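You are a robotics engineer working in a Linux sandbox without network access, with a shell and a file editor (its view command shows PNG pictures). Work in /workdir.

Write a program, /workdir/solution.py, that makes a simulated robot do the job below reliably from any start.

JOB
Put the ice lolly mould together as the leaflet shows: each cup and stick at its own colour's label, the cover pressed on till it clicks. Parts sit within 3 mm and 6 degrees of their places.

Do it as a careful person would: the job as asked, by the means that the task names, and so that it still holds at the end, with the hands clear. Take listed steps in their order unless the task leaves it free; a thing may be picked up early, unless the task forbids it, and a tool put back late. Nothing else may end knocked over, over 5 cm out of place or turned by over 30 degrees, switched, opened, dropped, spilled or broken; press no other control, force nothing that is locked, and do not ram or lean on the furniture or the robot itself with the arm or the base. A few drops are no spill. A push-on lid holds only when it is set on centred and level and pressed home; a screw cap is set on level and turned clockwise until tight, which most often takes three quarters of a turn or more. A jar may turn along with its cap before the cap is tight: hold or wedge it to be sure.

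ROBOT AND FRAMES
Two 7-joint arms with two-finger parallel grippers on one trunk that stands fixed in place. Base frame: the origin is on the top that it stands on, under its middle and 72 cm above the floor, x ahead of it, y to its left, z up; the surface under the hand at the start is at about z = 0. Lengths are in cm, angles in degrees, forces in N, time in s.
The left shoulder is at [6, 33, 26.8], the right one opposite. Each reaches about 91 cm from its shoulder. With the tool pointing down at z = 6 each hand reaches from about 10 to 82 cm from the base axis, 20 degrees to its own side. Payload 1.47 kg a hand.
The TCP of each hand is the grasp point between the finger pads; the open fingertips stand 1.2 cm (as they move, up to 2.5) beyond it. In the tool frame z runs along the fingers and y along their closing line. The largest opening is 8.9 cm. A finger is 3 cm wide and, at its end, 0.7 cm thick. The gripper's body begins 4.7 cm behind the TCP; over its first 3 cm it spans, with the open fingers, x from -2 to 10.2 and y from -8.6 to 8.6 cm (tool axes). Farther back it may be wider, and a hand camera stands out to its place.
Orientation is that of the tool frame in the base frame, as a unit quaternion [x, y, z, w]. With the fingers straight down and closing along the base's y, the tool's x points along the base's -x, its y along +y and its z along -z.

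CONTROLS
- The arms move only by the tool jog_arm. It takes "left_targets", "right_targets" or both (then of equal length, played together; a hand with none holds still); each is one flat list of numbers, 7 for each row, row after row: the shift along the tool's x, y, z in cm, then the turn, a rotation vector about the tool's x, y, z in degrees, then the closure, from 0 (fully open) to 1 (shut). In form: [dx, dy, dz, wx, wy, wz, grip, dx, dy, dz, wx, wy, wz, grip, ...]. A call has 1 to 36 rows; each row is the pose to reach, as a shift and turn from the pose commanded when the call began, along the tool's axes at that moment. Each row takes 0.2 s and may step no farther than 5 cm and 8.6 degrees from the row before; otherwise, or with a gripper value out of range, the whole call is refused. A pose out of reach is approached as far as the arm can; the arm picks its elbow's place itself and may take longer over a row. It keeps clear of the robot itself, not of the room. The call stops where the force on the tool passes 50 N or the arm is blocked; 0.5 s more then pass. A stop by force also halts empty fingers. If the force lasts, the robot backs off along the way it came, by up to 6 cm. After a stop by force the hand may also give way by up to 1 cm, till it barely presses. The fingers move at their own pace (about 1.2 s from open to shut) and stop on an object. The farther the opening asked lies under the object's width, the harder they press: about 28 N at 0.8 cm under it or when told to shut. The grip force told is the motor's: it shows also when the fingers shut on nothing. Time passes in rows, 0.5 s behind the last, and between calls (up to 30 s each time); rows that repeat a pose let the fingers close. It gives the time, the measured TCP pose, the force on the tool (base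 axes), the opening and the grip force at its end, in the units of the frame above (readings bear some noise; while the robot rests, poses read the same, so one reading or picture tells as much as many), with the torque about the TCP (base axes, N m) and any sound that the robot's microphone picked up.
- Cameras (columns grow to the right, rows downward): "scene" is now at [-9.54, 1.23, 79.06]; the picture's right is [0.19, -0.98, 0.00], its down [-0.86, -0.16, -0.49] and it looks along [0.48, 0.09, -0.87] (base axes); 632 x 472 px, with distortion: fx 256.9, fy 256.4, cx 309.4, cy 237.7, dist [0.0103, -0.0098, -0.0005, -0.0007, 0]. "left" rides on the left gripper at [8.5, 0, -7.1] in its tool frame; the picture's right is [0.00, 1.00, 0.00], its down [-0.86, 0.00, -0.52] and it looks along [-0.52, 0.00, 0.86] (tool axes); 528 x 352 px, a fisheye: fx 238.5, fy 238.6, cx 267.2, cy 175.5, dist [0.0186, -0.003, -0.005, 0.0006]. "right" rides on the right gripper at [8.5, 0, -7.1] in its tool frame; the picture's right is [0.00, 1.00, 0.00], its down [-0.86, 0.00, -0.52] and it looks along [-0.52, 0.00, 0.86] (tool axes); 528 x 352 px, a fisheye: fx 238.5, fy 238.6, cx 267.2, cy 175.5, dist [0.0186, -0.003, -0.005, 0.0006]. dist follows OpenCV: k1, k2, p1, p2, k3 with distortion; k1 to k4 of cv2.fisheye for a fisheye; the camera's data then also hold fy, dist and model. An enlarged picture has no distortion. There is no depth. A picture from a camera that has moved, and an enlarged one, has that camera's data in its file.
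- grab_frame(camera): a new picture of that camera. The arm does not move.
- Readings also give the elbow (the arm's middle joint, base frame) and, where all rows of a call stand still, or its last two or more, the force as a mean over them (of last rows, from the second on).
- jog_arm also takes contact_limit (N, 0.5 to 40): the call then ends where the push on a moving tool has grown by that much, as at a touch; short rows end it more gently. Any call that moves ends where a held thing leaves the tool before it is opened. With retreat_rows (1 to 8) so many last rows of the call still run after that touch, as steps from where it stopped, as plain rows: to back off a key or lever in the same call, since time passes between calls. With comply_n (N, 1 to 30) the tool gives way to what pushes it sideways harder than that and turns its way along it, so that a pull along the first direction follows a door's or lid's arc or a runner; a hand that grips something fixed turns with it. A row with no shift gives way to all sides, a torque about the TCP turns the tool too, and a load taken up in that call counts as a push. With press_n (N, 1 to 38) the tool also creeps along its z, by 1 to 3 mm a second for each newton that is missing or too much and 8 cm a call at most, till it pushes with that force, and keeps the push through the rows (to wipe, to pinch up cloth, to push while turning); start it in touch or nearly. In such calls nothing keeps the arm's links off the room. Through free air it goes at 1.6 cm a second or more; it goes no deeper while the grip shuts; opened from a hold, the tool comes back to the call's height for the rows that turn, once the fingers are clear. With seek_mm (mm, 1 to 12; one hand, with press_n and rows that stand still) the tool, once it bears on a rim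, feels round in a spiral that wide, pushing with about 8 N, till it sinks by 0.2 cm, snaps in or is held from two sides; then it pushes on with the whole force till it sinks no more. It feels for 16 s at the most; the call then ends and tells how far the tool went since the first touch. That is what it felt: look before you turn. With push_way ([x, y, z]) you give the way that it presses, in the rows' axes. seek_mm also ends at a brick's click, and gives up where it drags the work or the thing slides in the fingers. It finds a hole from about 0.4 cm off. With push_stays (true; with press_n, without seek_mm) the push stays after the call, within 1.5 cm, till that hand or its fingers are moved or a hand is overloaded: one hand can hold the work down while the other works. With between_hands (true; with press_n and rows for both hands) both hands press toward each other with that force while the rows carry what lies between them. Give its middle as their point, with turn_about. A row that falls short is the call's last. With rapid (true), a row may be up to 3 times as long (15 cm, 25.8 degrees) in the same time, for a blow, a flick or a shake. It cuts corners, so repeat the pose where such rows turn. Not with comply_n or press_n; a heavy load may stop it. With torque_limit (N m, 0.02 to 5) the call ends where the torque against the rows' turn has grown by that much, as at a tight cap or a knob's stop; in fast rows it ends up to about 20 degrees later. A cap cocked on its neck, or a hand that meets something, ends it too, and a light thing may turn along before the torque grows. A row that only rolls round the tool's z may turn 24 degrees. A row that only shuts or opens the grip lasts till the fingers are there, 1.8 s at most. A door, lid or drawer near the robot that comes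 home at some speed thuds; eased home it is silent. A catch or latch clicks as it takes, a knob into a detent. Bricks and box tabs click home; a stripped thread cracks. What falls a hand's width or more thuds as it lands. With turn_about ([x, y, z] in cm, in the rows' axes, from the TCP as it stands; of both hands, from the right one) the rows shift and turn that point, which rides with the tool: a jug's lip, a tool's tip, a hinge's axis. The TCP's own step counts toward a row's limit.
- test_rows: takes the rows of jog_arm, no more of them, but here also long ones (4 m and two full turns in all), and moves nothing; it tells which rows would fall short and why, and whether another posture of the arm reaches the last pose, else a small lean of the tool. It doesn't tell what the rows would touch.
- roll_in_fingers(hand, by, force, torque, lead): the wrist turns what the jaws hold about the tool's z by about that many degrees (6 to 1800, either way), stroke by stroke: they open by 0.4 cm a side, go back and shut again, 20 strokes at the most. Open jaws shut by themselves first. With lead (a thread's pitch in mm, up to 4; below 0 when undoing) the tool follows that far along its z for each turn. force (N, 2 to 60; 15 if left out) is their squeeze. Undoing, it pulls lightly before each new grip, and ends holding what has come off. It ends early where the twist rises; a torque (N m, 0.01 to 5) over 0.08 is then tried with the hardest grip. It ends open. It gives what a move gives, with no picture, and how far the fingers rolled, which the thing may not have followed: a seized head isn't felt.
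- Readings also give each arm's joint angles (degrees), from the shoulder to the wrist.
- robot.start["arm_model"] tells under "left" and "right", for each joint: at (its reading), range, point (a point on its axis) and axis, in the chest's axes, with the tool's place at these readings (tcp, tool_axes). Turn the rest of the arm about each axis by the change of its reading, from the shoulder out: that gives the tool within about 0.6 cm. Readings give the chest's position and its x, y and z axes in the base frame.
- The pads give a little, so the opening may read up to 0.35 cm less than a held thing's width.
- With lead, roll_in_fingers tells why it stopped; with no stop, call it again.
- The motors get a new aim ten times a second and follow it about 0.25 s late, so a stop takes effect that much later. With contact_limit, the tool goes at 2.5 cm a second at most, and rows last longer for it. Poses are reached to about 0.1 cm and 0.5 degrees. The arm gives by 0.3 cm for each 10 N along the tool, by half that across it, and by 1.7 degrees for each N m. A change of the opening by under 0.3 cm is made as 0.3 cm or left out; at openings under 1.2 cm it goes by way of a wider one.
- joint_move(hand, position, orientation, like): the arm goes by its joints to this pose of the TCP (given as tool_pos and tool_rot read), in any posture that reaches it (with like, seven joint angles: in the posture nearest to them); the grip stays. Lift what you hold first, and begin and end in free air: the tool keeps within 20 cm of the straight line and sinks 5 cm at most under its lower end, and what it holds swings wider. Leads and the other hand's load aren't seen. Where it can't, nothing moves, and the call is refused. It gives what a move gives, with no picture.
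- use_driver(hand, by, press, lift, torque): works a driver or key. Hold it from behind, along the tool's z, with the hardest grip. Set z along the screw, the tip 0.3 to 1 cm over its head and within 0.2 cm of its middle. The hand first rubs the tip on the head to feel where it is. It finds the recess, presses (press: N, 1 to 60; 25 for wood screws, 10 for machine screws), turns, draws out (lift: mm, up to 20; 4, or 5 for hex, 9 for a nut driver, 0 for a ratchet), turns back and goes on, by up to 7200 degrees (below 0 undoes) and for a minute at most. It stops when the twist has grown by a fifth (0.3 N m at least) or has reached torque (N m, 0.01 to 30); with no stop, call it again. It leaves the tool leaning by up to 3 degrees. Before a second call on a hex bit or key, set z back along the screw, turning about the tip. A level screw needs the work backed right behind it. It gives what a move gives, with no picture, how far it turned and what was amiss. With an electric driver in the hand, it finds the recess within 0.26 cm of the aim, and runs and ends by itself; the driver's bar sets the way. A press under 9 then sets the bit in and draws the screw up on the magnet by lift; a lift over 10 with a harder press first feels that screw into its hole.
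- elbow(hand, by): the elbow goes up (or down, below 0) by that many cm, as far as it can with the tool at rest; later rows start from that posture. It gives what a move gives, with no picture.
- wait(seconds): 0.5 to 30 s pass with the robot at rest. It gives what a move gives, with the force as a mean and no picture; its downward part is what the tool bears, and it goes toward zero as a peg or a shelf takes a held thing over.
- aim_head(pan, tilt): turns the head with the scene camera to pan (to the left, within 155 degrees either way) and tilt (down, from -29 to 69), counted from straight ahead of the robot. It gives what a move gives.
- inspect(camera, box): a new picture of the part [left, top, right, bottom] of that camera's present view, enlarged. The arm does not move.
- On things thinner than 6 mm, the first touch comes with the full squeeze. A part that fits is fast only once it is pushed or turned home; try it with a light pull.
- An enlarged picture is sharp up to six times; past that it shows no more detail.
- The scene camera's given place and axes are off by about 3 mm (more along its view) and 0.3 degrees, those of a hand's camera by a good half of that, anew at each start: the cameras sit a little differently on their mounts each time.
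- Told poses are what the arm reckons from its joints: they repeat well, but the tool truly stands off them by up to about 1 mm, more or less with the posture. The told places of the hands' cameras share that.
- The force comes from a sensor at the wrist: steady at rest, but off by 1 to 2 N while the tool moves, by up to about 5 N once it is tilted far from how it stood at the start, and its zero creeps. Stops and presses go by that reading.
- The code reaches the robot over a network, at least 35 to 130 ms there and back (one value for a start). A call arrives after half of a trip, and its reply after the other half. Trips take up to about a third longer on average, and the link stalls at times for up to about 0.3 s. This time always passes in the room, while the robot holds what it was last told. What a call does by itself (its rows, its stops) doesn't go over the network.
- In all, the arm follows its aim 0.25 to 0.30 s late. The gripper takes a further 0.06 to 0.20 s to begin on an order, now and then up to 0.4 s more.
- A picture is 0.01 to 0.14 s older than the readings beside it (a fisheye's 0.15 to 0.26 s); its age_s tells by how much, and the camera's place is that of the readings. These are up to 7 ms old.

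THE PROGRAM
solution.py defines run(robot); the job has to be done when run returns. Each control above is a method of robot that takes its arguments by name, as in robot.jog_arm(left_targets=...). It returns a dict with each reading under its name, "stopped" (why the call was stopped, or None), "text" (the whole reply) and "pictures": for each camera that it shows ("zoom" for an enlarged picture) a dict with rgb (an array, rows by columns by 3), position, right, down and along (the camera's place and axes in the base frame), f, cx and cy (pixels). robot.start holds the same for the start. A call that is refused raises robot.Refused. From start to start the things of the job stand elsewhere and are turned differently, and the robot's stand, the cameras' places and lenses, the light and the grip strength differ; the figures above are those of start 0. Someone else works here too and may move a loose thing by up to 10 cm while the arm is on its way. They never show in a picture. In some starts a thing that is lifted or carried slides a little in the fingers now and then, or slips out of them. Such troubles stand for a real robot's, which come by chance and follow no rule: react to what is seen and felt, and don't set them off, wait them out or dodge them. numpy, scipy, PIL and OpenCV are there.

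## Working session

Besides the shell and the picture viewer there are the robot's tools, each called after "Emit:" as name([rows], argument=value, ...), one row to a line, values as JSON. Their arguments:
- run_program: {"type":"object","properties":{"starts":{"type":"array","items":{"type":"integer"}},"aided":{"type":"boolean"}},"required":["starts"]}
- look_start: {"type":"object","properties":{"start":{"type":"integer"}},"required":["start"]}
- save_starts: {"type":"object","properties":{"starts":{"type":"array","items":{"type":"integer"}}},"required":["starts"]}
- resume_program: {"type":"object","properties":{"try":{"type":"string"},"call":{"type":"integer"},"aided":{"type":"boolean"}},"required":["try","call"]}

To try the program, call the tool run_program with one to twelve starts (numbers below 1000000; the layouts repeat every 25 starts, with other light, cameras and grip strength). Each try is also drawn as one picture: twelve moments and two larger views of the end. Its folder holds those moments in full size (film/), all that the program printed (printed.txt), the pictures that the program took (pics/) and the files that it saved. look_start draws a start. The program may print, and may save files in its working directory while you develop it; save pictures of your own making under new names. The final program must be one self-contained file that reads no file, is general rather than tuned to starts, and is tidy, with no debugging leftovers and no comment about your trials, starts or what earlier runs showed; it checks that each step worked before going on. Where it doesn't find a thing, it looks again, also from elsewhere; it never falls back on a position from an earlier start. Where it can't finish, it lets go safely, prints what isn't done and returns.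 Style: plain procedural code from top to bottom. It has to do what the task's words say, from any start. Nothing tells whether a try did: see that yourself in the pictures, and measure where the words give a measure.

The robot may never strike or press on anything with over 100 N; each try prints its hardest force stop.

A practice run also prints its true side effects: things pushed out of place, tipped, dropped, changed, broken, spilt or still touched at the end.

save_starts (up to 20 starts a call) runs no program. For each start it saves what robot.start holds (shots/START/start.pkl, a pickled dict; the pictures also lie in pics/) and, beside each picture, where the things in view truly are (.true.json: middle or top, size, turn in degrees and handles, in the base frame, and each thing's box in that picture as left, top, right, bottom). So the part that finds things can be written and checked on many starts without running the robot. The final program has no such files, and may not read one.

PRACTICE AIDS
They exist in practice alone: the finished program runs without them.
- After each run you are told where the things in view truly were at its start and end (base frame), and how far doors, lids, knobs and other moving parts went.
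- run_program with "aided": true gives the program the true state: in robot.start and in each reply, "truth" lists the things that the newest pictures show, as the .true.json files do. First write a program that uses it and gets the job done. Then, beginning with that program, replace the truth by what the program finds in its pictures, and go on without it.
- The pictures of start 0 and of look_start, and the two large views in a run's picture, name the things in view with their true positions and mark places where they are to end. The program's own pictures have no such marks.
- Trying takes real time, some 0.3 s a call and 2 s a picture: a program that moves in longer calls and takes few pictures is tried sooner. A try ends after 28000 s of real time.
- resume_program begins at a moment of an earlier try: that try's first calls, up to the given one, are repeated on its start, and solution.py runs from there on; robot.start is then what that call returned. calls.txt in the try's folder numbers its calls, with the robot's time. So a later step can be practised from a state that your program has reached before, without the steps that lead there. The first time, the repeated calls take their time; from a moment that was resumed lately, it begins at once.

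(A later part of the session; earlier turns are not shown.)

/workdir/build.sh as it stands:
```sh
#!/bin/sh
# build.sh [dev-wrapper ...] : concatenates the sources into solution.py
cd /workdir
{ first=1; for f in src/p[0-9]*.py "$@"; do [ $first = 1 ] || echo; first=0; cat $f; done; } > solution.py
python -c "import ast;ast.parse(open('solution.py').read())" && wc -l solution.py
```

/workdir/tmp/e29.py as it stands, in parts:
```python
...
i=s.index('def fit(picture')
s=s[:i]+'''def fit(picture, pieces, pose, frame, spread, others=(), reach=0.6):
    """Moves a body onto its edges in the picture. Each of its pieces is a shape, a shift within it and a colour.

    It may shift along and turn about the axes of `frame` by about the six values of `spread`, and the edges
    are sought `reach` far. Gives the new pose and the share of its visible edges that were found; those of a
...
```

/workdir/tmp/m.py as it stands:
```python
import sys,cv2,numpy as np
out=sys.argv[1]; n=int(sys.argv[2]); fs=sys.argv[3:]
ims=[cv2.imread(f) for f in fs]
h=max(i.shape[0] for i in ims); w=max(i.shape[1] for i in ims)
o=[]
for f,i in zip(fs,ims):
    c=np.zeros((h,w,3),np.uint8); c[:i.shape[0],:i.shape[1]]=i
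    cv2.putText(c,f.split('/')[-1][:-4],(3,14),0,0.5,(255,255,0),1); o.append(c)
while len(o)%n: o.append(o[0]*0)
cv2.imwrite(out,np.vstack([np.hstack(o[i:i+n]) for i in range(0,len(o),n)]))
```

```bash
cd /workdir && cat src/p4_arms.py
```

```text
# ---------------------------------------------------------------- what is known

HANDS = ('left', 'right')
rig = {}      # the robot, the model of each arm, the table and the closure last asked of each hand
now = {}      # the newest readings
things = {}   # the pose of each thing that has been found and is not held, by name
places = {}   # where each part belongs, in the rack's frame
mounted = []  # the parts that have been put there
loads = {}    # for a hand that holds a part: the part's name and its pose in the tool frame
lost = set()  # the things that are no longer where they were last seen
askew = set()  # the parts that do not rest flat on the table
misses = []   # the poses of the tool at which a grip has failed
sounds = []   # what the microphone has picked up


class Setback(Exception):
    """A step has not worked."""


class Blocked(Setback):
    """An arm cannot go where it should, and has stayed where it was."""


def kind_of(name):
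    return name.split()[-1]


def colour_of(name):
    return name.split()[0] if ' ' in name else None


def other(hand):
    return HANDS[hand == 'left']


def tool(hand):
    pose = shift(*now[hand + '_tool_pos'])
    pose[:3, :3] = Rotation.from_quat(now[hand + '_tool_rot']).as_matrix()
    return pose


def joints(hand):
    return np.array(now[hand + '_joint angles'], float)


def width(hand):
    return now[hand + '_grip_width']


# ---------------------------------------------------------------- the arms and the room they need

# The right arm as rods (link, from, to, radius), measured from the shoulder with the joints at FOLDED.
# The left arm is its mirror image.
FOLDED = np.array([0, 0, 0, 180, 0, 0, 0.0])
RODS = ((0, (0, -1.5, 0), (0, 5, 0), 5.0), (1, (0, 8.5, 0), (0, 8.5, 9), 5.0), (1, (0, 8.5, 9), (0, 0, 15), 5.0),
        (2, (0, 0, 15), (0, 0, 23), 4.7), (2, (5.2, 2, 29.3), (5.2, -7.5, 29.3), 4.6),
        (3, (5.2, -8, 29.3), (13, -8, 19), 4.5), (3, (13, -8, 19), (13, 2, 17), 4.5),
        (4, (13, 0, 17), (13, 0, 7), 4.5), (4, (13, -4.5, 4), (13, -4.5, -5), 3.9),
        (5, (13, 1.5, -5), (20.6, 0, -3.5), 4.1), (5, (20.6, 0, -3.5), (20.6, 0, -13), 4.1))
MAST = (((0, 0, 1), (0, 0, 3), 6.5), ((-9, 0, 9), (5.5, 0, 9), 3.6), ((-1, 0, 11), (-16, 0, 72), 3.8),
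        ((-16, 0, 76), (-11, 0, 80), 8.0))
ARM_ROOM, HAND_ROOM, WAY_ROOM = 1.5, 0.5, 1.2
ELBOW_STRETCH = 30.0  # near a straight elbow the arm does not keep to a posture
WRIST_FOLD = 146.0  # if the wrist folds farther, the hand's camera may touch the forearm
LOOSE_TOP = 10.0  # nothing that may be moved about stands higher
# The walls stand this far off the table; the side wall gives way to a barred window behind its jamb.
WALL, JAMB, BARS = 0.0, -61.0, 7.0


def beads(start, end, radius):
    """A rod as a row of spheres: x, y, z and radius."""
    count = 2 + int(np.linalg.norm(np.subtract(end, start)) / radius)
    return np.linspace([*start, radius], [*end, radius], count)


def hand_spheres(opening):
    tip, gap = tip_reach(opening), opening / 2
    finger = [(x, gap + 0.35, tip - back, 0.35) for x in (-1.25, 0, 1.25) for back in (0.35, 1.5, 2.7, 3.85)]
    finger += [(0, gap + 0.8, tip - 1.5, 0.65), (0, gap + 0.8, tip - 2.7, 0.65), (0, gap + 1.3, tip - 4.4, 1.4)]
    side = [(0, gap + 2.8, tip - 6.3, 1.5), (0, gap / 2 + 3.6, -6.8, 1.7), (0, 1.7, -6.8, 2.6), (0, 1.3, -10, 3.2)]
    middle = [(0, 0, -13, 4.0), (-3.8, 0, -9.8, 2.4), (9.5, 0, -8, 2.4), (6, 0, -10.5, 1.5)]
    half = np.vstack([finger, np.add(side, [0, 0, 0, HAND_ROOM])])
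    return np.vstack([half, half * [1, -1, 1, 1], np.add(middle, [0, 0, 0, HAND_ROOM])])


def links(arm, angles):
    """For each row of joint angles, the poses of the seven links and of the tool."""
    pose, poses = np.eye(4), []
    for j in range(7):
        step = np.tile(np.eye(4), (len(angles), 1, 1))
        turns = np.outer(angles[:, j] - arm['at'][j], arm['axis'][j])
        step[:, :3, :3] = Rotation.from_rotvec(turns, degrees=True).as_matrix()
        step[:, :3, 3] = arm['point'][j] - step[:, :3, :3] @ arm['point'][j]
        pose = pose @ step
        poses.append(pose)
    return np.stack(poses + [pose @ arm['tool']], 1)


def model_arm(hand):
    model, chest = now['arm_model'][hand], shift(*now['chest position'])
    chest[:3, :3] = np.transpose(now['chest axes'])
    axes = np.array(model['axis']) @ chest[:3, :3].T
    arm = {'at': np.array(model['at']), 'range': np.array(model['range']), 'point': carry(chest, model['point']),
           'axis': axes / np.linalg.norm(axes, axis=1, keepdims=True), 'tool': tool(hand),
           'side': np.sign(axes[0, 2]), 'link': [], 'spheres': []}
    arm['range'][3, 0], arm['range'][5, 1] = ELBOW_STRETCH, WRIST_FOLD
    folded = inverse(links(arm, FOLDED[None])[0]) @ shift(*arm['point'][0])
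    for link, start, end, radius in RODS:
        for sphere in beads(start, end, radius + ARM_ROOM):
            arm['link'].append(link)
            arm['spheres'].append([*carry(folded[link], sphere[:3] * [1, arm['side'], 1]), sphere[3]])
    return arm


def filling(name, pose):
    """Points all through a part that is at this pose."""
    return np.vstack([carry(pose @ centre, list(itertools.product(*[np.linspace(-h, h, 2 + int(h / 1.5)) for h in half])))
                      for centre, half in SHAPES[kind_of(name)]['blocks']])


def spheres(hand, angles, opening, load=None):
    """For each row of joint angles, the centres of spheres that fill the arm and its load; their radii and links."""
    arm, points = rig[hand], filling(*load) if load else np.zeros((0, 3))
    local = np.vstack([arm['spheres'], hand_spheres(opening), np.column_stack([points, np.zeros(len(points))])])
    link = np.array(arm['link'] + [7] * (len(local) - len(arm['link'])))
    poses = links(arm, angles)[:, link]
    return np.einsum('nsij,sj->nsi', poses[..., :3, :3], local[:, :3]) + poses[..., :3, 3], local[:, 3], link


def gaps_to(points, names):
    """How far points are from the nearest of these things."""
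    gaps = np.full(points.shape[:-1], np.inf)
    for name in names:
        for centre, half in SHAPES[kind_of(name)]['blocks']:
            beyond = np.abs(carry(inverse(things[name] @ centre), points)) - half
            gaps = np.minimum(gaps, np.linalg.norm(np.maximum(beyond, 0), axis=-1) + np.minimum(beyond.max(-1), 0))
    return gaps


def clearance(hand, angles, opening, load=None, target=None, mate=None, floor=0.0):
    """For each row of joint angles, the room that is left round the arm, and round the hand with its load.

    The thing named `target` does not count. `mate` holds the postures of the other arm, if not its present one.
    """
    centres, radii, link = spheres(hand, angles, opening, load)
    x, y, z = np.moveaxis(carry(inverse(rig['table']), centres), -1, 0)
    gaps = np.min([z - floor, WALL - x, y + BARS, np.hypot(np.maximum(JAMB - x, 0), np.maximum(y + WALL, 0))], 0)
    low = z - radii < 33
    gaps[low] = np.minimum(gaps[low], gaps_to(centres[low], things.keys() - {target}))
    fixed = [beads(*carry(turn(z=now['head pan, tilt'][0]), rod[:2]), rod[2]) for rod in MAST]
    for shoulder in (rig[side]['point'][0] for side in HANDS):
        fixed += [beads(shoulder * [1, 1, 0], shoulder, 6.9), [[*shoulder[:2], 0, 7.8], [*shoulder, 7.5]]]
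    for posture in [joints(other(hand))] if mate is None else mate:
        balls, sizes, _ = spheres(other(hand), posture[None], width(other(hand)), loads.get(other(hand)))
        fixed.append(np.column_stack([balls[0], sizes]))
    fixed = np.vstack(fixed)
    for k in np.flatnonzero(link >= 1):
        others = fixed if link[k] >= 3 else fixed[np.linalg.norm(fixed[:, :2] - rig[hand]['point'][0, :2], axis=1) > 1]
        gaps[:, k] = np.minimum(gaps[:, k], (cdist(centres[:, k], others[:, :3]) - others[:, 3]).min(1))
    upper, lower = link <= 2, link >= 5
    between = np.linalg.norm(centres[:, lower, None] - centres[:, None, upper], axis=-1) - radii[upper] + ARM_ROOM
    gaps[:, lower] = np.minimum(gaps[:, lower], between.min(2))
    gaps -= radii
    return gaps[:, link < 7].min(1), gaps[:, link == 7].min(1)


def solve(arm, angles, goals, rounds):
    """Leads each row of joint angles to its goal for the tool; also tells which got there within their ranges."""
    for _ in range(rounds):
        poses = links(arm, angles)
        tips = poses[:, 7, :3, 3]
        twist = Rotation.from_matrix(goals[:, :3, :3] @ poses[:, 7, :3, :3].transpose(0, 2, 1)).as_rotvec()
        error = np.hstack([(goals[:, :3, 3] - tips) / 30, twist])
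        axes = np.einsum('njab,jb->nja', poses[:, :7, :3, :3], arm['axis'])
        points = np.einsum('njab,jb->nja', poses[:, :7, :3, :3], arm['point']) + poses[:, :7, :3, 3]
        rates = np.concatenate([np.cross(axes, tips[:, None] - points) / 30, axes], 2)
        step = (rates @ np.linalg.solve(rates.transpose(0, 2, 1) @ rates + 1e-3 * np.eye(6), error[..., None]))[..., 0]
        angles = angles + np.degrees(step / np.maximum(1, np.abs(step).max(1, keepdims=True) / 0.5))
        angles[:, 6] = (angles[:, 6] + 180) % 360 - 180
    low, high = arm['range'].T + [[8, 4, 8, 8, 8, 6, 10], [-8, -4, -8, -2, -8, -6, -10]]
    return angles, ((low < angles) & (angles < high)).all(1) & (np.abs(error).max(1) < 1e-3)


def rate_ways(hand, ways, opening, load=None, target=None, mate=None, tries=30):
    """Finds postures for each way, which is a row of tool poses to be passed in straight lines.

    Gives the cost of each way (infinite where it is blocked or out of reach) and the joint angles at its poses.
    Where a way leads down, the load is meant to touch and does not count. After setbacks chance has a part in
    the costs, so that a new attempt goes about it differently.
    """
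    arm, ways, random = rig[hand], np.array(ways), rig['random']
    goals = np.repeat(ways, tries, 0)
    wrists = goals[:, 0, :3, 3] - 20 * goals[:, 0, :3, 2] - arm['point'][0]
    seeds = np.tile([0, -10, 0, 120, 0, 70, 0.0], (len(goals), 1))
    seeds[2::6, 3:6], seeds[5::6, 3:6] = (150, 160, -60), (150, -160, -60)
    wild = np.tile(np.linspace(0, 1.4, tries), len(ways))[:, None]
    swivel = 45 * wild * random.normal(size=(len(goals), 1))
    seeds += swivel * [1, 0, -1, 0, 0, 0, 0] + wild * random.normal(size=seeds.shape) * [15, 20, 15, 10, 30, 15, 90]
    seeds[:, 0] += arm['side'] * heading(wrists.T)
    seeds[1::tries] = joints(hand)
    angles, good = solve(arm, seeds, goals[:, 0], 25)
    costs = (np.abs(angles - joints(hand)) @ [2, 2, 2, 1, 1, 1, 0.5] + np.abs(angles) @ [0, 0, 1, 0, 2, 0, 0]) / 100
    rows, room = np.flatnonzero(good), np.full(len(goals), 4.0)
    postures = np.repeat(angles[:, None], ways.shape[1], 1)
    for k in range(ways.shape[1]):
        if len(rows):
            before = postures[rows, max(k - 1, 0)]
            postures[rows, k], good = solve(arm, before, goals[rows, k], 6)
            aloft = ways[0, k, 2, 3] > ways[0, 0, 2, 3] - 1
            arm_room, hand_room = clearance(hand, postures[rows, k], opening, load if aloft else None, target, mate)
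            room[rows] = np.minimum(room[rows], np.minimum(arm_room, 2 * hand_room + 1))
            rows = rows[good & (np.abs(postures[rows, k] - before).max(1) < 45) & (arm_room > 0) & (hand_room > 0.05)]
    costs = np.where(np.isin(np.arange(len(goals)), rows), costs + 4 - room, np.inf).reshape(len(ways), tries)
    costs += 1.5 * rig['setbacks'] * (random.uniform(size=costs.shape) + 2 * random.uniform(size=(len(ways), 1)))
    return costs.min(1), postures[costs.argmin(1) + tries * np.arange(len(ways))]


def is_free(hand, goal, target):
    """Whether there is room for the hand at a pose that it is to reach in a straight line."""
    angles, _ = solve(rig[hand], joints(hand)[None], goal[None], 12)
    return min(clearance(hand, angles, width(hand), None, target))[0] > -0.3


def line(start, end, count=4):
    """Poses from one to another, for poses that are turned alike."""
    return list(np.linspace(start, end, count))


def route(hand, goal):
    """Postures between which the joints can move in straight lines from the present one to `goal`; a load stays low."""
    limits, random, ends = (rig[hand]['range'] + [10, -10]).T, rig['random'], np.array([joints(hand), goal])
    ceiling = 45 + 8 * rig['setbacks'] if hand in loads else np.inf

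    def room(angles):
        """The room round the arm, round the hand and under the ceiling. A hand that is high up strays farther."""
        arm_room, hand_room = clearance(hand, angles, width(hand), loads.get(hand), floor=LOOSE_TOP)
        height = links(rig[hand], angles)[:, 7, 2, 3]
        return np.column_stack([arm_room, hand_room - np.clip((height - 35) / 5, 0, 3), ceiling - height])

    def free_part(a, b):
        angles = np.linspace(a, b, 2 + int(np.abs(b - a) @ [1, 1, 0.7, 0.7, 0.4, 0.4, 0.2] / 2.5))
        needed = np.minimum((end_room - 0.1 + 0.03 * cdist(angles, ends)[..., None]).min(1), WAY_ROOM)
        for k in range(0, len(angles), 25):
            free = (room(angles[k:k + 25]) >= needed[k:k + 25]).all(1)
            if not free.all():
                return angles[max(k + np.argmin(free) - 3, 0)], False
        return b, True

    end_room, trees = room(ends), [[end] for end in ends[:, None]]
    for attempt in range(400):
        aim = ends[1]
        if attempt:
            aim = ends[0] + random.uniform(size=7 if attempt % 3 == 0 else 1) * (ends[1] - ends[0])
            aim = np.clip(aim + random.uniform(3, min(10 + attempt, 60)) * random.normal(size=7), *limits)
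        for tree in trees[::-1 if attempt % 2 else 1]:
            branch = min(tree, key=lambda branch: np.linalg.norm(branch[-1] - aim))
            aim, arrived = free_part(branch[-1], aim)
            tree.append(np.vstack([branch, aim]))
        if arrived:
            rest, stops = list(trees[0][-1][1:]) + list(trees[1][-1][-2::-1]), [ends[0]]
            while rest:
                k = next((k for k in range(len(rest) - 1, 0, -1) if free_part(stops[-1], rest[k])[1]), 0)
                stops, rest = stops + [rest[k]], rest[k + 1:]
            return stops
    raise Blocked(f'the {hand} arm finds no free way')


# ---------------------------------------------------------------- moving


def call(control, **arguments):
    try:
        reply = getattr(rig['robot'], control)(**arguments)
    except rig['robot'].Refused as refusal:
        raise Blocked(f'{control} was refused: {refusal}') from None
    now.update(reply)
    sounds.extend(line for line in reply['text'].splitlines() if line.startswith('heard'))
    return reply


def is_holding(hand, across):
    return max(across - 0.45, across / 2) < width(hand)


def check_loads():
    for hand, (name, pose) in list(loads.items()):
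        if not is_holding(hand, rig[hand]['holding']):
            del loads[hand]
            things[name] = shift(*(tool(hand) @ pose)[:2, 3])
            lost.add(name)
            raise Setback(f'the {name} has slipped out of the fingers')


def swing(hand, angles, halvings=2):
    """Moves the joints straight to a posture; in two halves, if the whole is refused."""
    pose = links(rig[hand], angles[None])[0, 7]
    try:
        reply = call('joint_move', hand=hand, position=pose[:3, 3].tolist(), like=angles.tolist(),
                     orientation=Rotation.from_matrix(pose[:3, :3]).as_quat().tolist())
    except Blocked:
        if not halvings:
            raise
        for part_way in ((joints(hand) + angles) / 2, angles):
            swing(hand, part_way, halvings - 1)
        return
    rig[hand]['aim'] = tool(hand) if reply['stopped'] else pose
    check_loads()
    if reply['stopped'] or apart(tool(hand), pose)[0] > 1:
        raise Setback(f'the {hand} arm was stopped on its way: {reply["stopped"]}')


def travel(hand, goal, replans=3):
    """Follows a route in short swings; seeks a new one if the arm takes another posture than it was asked to."""
    stops, postures = route(hand, goal), []
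    for start, end in zip(stops, stops[1:]):
        count = 1 + int((np.abs(end - start) / [45, 45, 45, 45, 40, 35, 180]).max())
        postures += list(np.linspace(start, end, count + 1)[1:])
    while postures:
        angles = postures.pop(0)
        swing(hand, angles)
        if postures and replans and np.abs(joints(hand) - angles).max() > 15:
            return travel(hand, goal, replans - 1)


def slide(hand, goal, pace=2.0, **limits):
    """Moves the tool in a straight line, by `pace` for each row."""
    step = inverse(rig[hand]['aim']) @ goal
    move = np.r_[step[:3, 3], turn_of(step)]
    count = min(1 + int(max(np.linalg.norm(move[:3]) / pace, np.linalg.norm(move[3:]) / 5)), 36)
    rows = [[*move * (k + 1) / count, rig[hand]['closure']] for k in range(count)]
    reply = call('jog_arm', **{hand + '_targets': np.ravel(rows).tolist()}, **limits)
    rig[hand]['aim'] = tool(hand) if reply['stopped'] or apart(tool(hand), goal)[0] > 0.5 else goal
    check_loads()
    return reply


def set_opening(hand, opening):
    rig[hand]['closure'] = float(np.clip(1 - opening / OPEN, 0, 1))
    call('jog_arm', **{hand + '_targets': [0, 0, 0, 0, 0, 0, rig[hand]['closure']] * 2})


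def rise(hand, height=14.0):
    """Lifts a hand straight up until its fingertips and what it holds are at least this high."""
    centres, radii, link = spheres(hand, joints(hand)[None], width(hand), loads.get(hand))
    lacking = height - (centres[0, :, 2] - radii)[link == 7].min()
    if lacking > 0.5:
        slide(hand, shift(z=lacking) @ tool(hand))


def park(hand, mate=()):
    """Raises an arm on its own side, where it hides nothing and leaves room for these postures of the other."""
    options = np.array([[pan, lean, 0, 40, 0, 135, roll] for pan in range(-140, 141, 10)
                        for lean in (-24, -10) for roll in (np.clip(joints(hand)[6], -150, 150), -90, 0, 90)], float)
    costs = 1 + np.abs(options - joints(hand)).sum(1) / 100
    if tool(hand)[2, 3] > 55:
        options, costs = np.vstack([joints(hand), options]), np.r_[0, costs]
    room = np.minimum(*clearance(hand, options, width(hand), loads.get(hand), mate=[joints(other(hand)), *mate]))
    best = options[np.argmin(costs + np.abs(options[:, 0] + 25) / 30 - 4 * np.minimum(room, 2.5))]
    if np.abs(best - joints(hand)).max() > 12:
        rise(hand)
        travel(hand, best)


def park_empty_hands():
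    """Parks the lower hand first, as it may be in the other's way."""
    for hand in sorted(HANDS, key=lambda hand: tool(hand)[2, 3]):
        if hand not in loads:
            with contextlib.suppress(Blocked):
                park(hand)


def best_way(hand, ways, opening, load=None, target=None, mate=None):
    """Of several ways, the cheapest: its cost, its number and the joint angles at its poses."""
    costs, postures = rate_ways(hand, ways, opening, load, target, mate)
    best = int(np.argmin(costs))
    return costs[best], best, postures[best]


def start_way(hand, ways, opening, target=None, extra=0.0):
    """Parks the other arm and goes to the start of the best of these ways; gives its number, or None."""
    for mate in ([], None):
        costs, postures = rate_ways(hand, ways, opening, loads.get(hand), target, mate)
        best = int(np.argmin(costs + extra))
        if not np.isfinite(costs[best]):
            return None
        if mate is not None and other(hand) not in loads:
            with contextlib.suppress(Blocked):
                park(other(hand), postures[best])
    travel(hand, postures[best, 0])
    return best
```

```bash
cd /workdir && P=runs/046_start1070/pics; python tmp/m.py tmp/look1070.png 4 $P/141_zoom.png $P/150_zoom.png $P/151_zoom.png $P/152_zoom.png $P/177_zoom.png $P/187_zoom.png $P/188_zoom.png $P/189_zoom.png && python -c "
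import cv2;i=cv2.imread('tmp/look1070.png');s=1500/i.shape[1];cv2.imwrite('tmp/look1070.png',cv2.resize(i,None,fx=s,fy=s,interpolation=cv2.INTER_AREA))"
```

```text
(no output)
```

View /workdir/tmp/look1070.png

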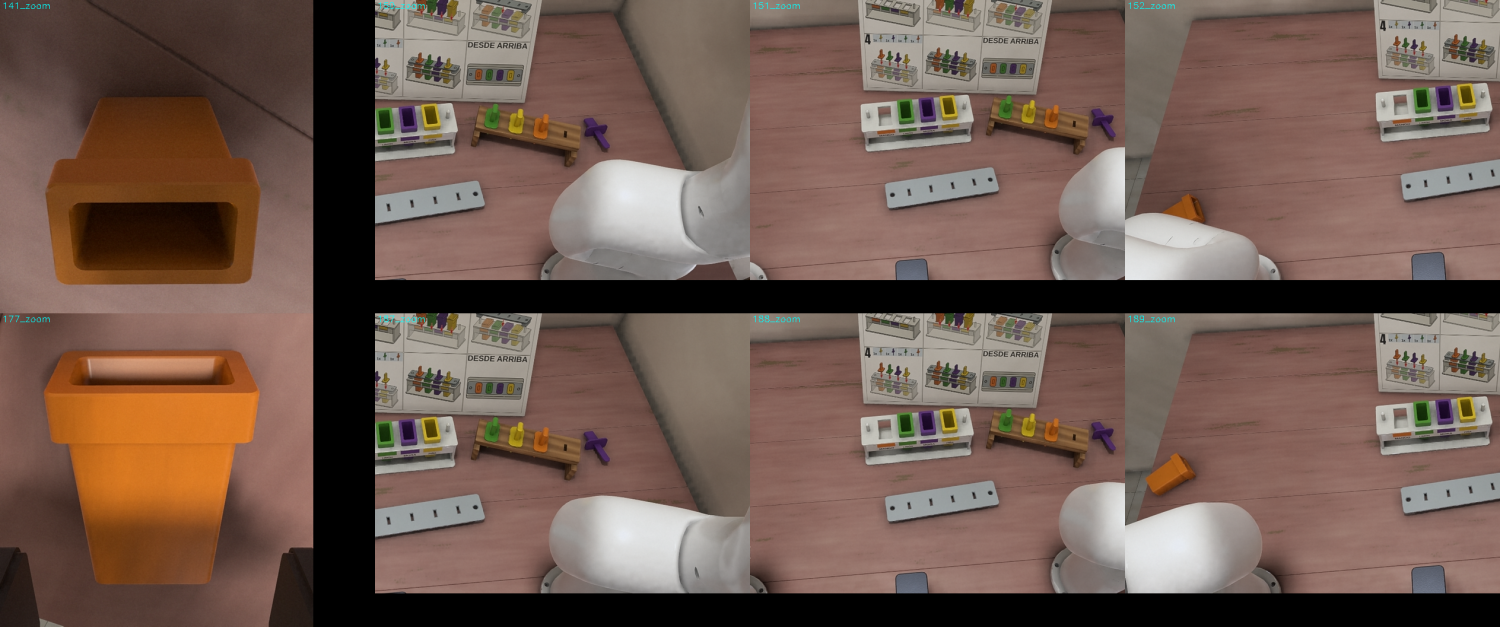

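```bash
cd /workdir && ./build.sh && md5sum solution.py runs/046_start1072/solution.py && grep -nE "open\(|imread|imwrite|pickle|truth|np\.load|np\.save|TODO|debug|trial|earlier run|sleep" solution.py; echo "--- prints/imports"; grep -nE "print\(|^import|^from" solution.py; echo "--- head"; sed -n 1,30p solution.py; python -m pyflakes solution.py 2>&1 | head; for d in runs/04[56]_start10*; do printf "%s: " $d; tr '\n' '|' < $d/printed.txt; echo; done
```

```text
1779 solution.py
24ee4621da4afa14d05e3d89c54012aa  solution.py
24ee4621da4afa14d05e3d89c54012aa  runs/046_start1072/solution.py
--- prints/imports
5:import contextlib
6:import itertools
8:import cv2
9:import numpy as np
10:from scipy.spatial import ConvexHull
11:from scipy.spatial.distance import cdist
12:from scipy.spatial.transform import Rotation
1742:            print(f'Trying again: {setback}.')
1774:        print(f'Giving up: {setback}. Not in place:', ', '.join(name for name in PARTS if name not in mounted))
--- head
"""Puts the ice lolly mould together: cups into the rack, cover on, sticks in.

Lengths are in cm and angles in degrees. A pose is a 4 x 4 matrix in the base frame.
"""
import contextlib
import itertools

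import cv2
import numpy as np
from scipy.spatial import ConvexHull
from scipy.spatial.distance import cdist
from scipy.spatial.transform import Rotation

# ---------------------------------------------------------------- poses

UP = np.array([0.0, 0.0, 1.0])


def shift(x=0.0, y=0.0, z=0.0):
    pose = np.eye(4)
    pose[:3, 3] = x, y, z
    return pose


def turn(x=0.0, y=0.0, z=0.0):
    """The pose that turns by this rotation vector."""
    pose = np.eye(4)
    pose[:3, :3] = Rotation.from_rotvec([x, y, z], degrees=True).as_matrix()
    return pose

python3.13: No module named pyflakes
runs/045_start1049: Trying again: the yellow cup has slipped out of the fingers.|
runs/045_start1050: 
runs/045_start1051: 
runs/045_start1052: 
runs/045_start1053: Trying again: the orange cup stopped 6.4 cm short of its place.|
runs/045_start1054: Trying again: the purple cup has slipped out of the fingers.|
runs/045_start1055: 
runs/045_start1056: Trying again: the orange cup has slipped out of the fingers.|
runs/045_start1057: 
runs/045_start1058: Trying again: the cover has been moved.|Trying again: the green stick has to be gripped anew to pass it on.|
runs/045_start1059: Trying again: the yellow cup has slipped out of the fingers.|Trying again: the purple cup has to be gripped anew to reach its place.|Trying again: the purple stick or a thing near it has been moved.|
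runs/045_start1060: 
runs/046_start1061: 
runs/046_start1062: 
runs/046_start1063: Trying again: the yellow cup has to be gripped anew to reach its place.|Trying again: the yellow cup has slipped out of the fingers.|
runs/046_start1064: Trying again: the yellow cup has slipped out of the fingers.|Trying again: the cover has slipped out of the fingers.|Trying again: the fingers met something on their way to the cover.|
runs/046_start1065: 
runs/046_start1066: Trying again: the yellow cup has slipped out of the fingers.|Trying again: the orange cup has slipped out of the fingers.|
runs/046_start1067: 
runs/046_start1068: 
runs/046_start1069: 
runs/046_start1070: Trying again: the yellow cup has slipped out of the fingers.|Trying again: the orange cup has slipped out of the fingers.|Trying again: the orange cup has slipped out of the fingers.|
runs/046_start1071: 
runs/046_start1072: Trying again: the cover stopped 2.1 cm short of its place.|
```

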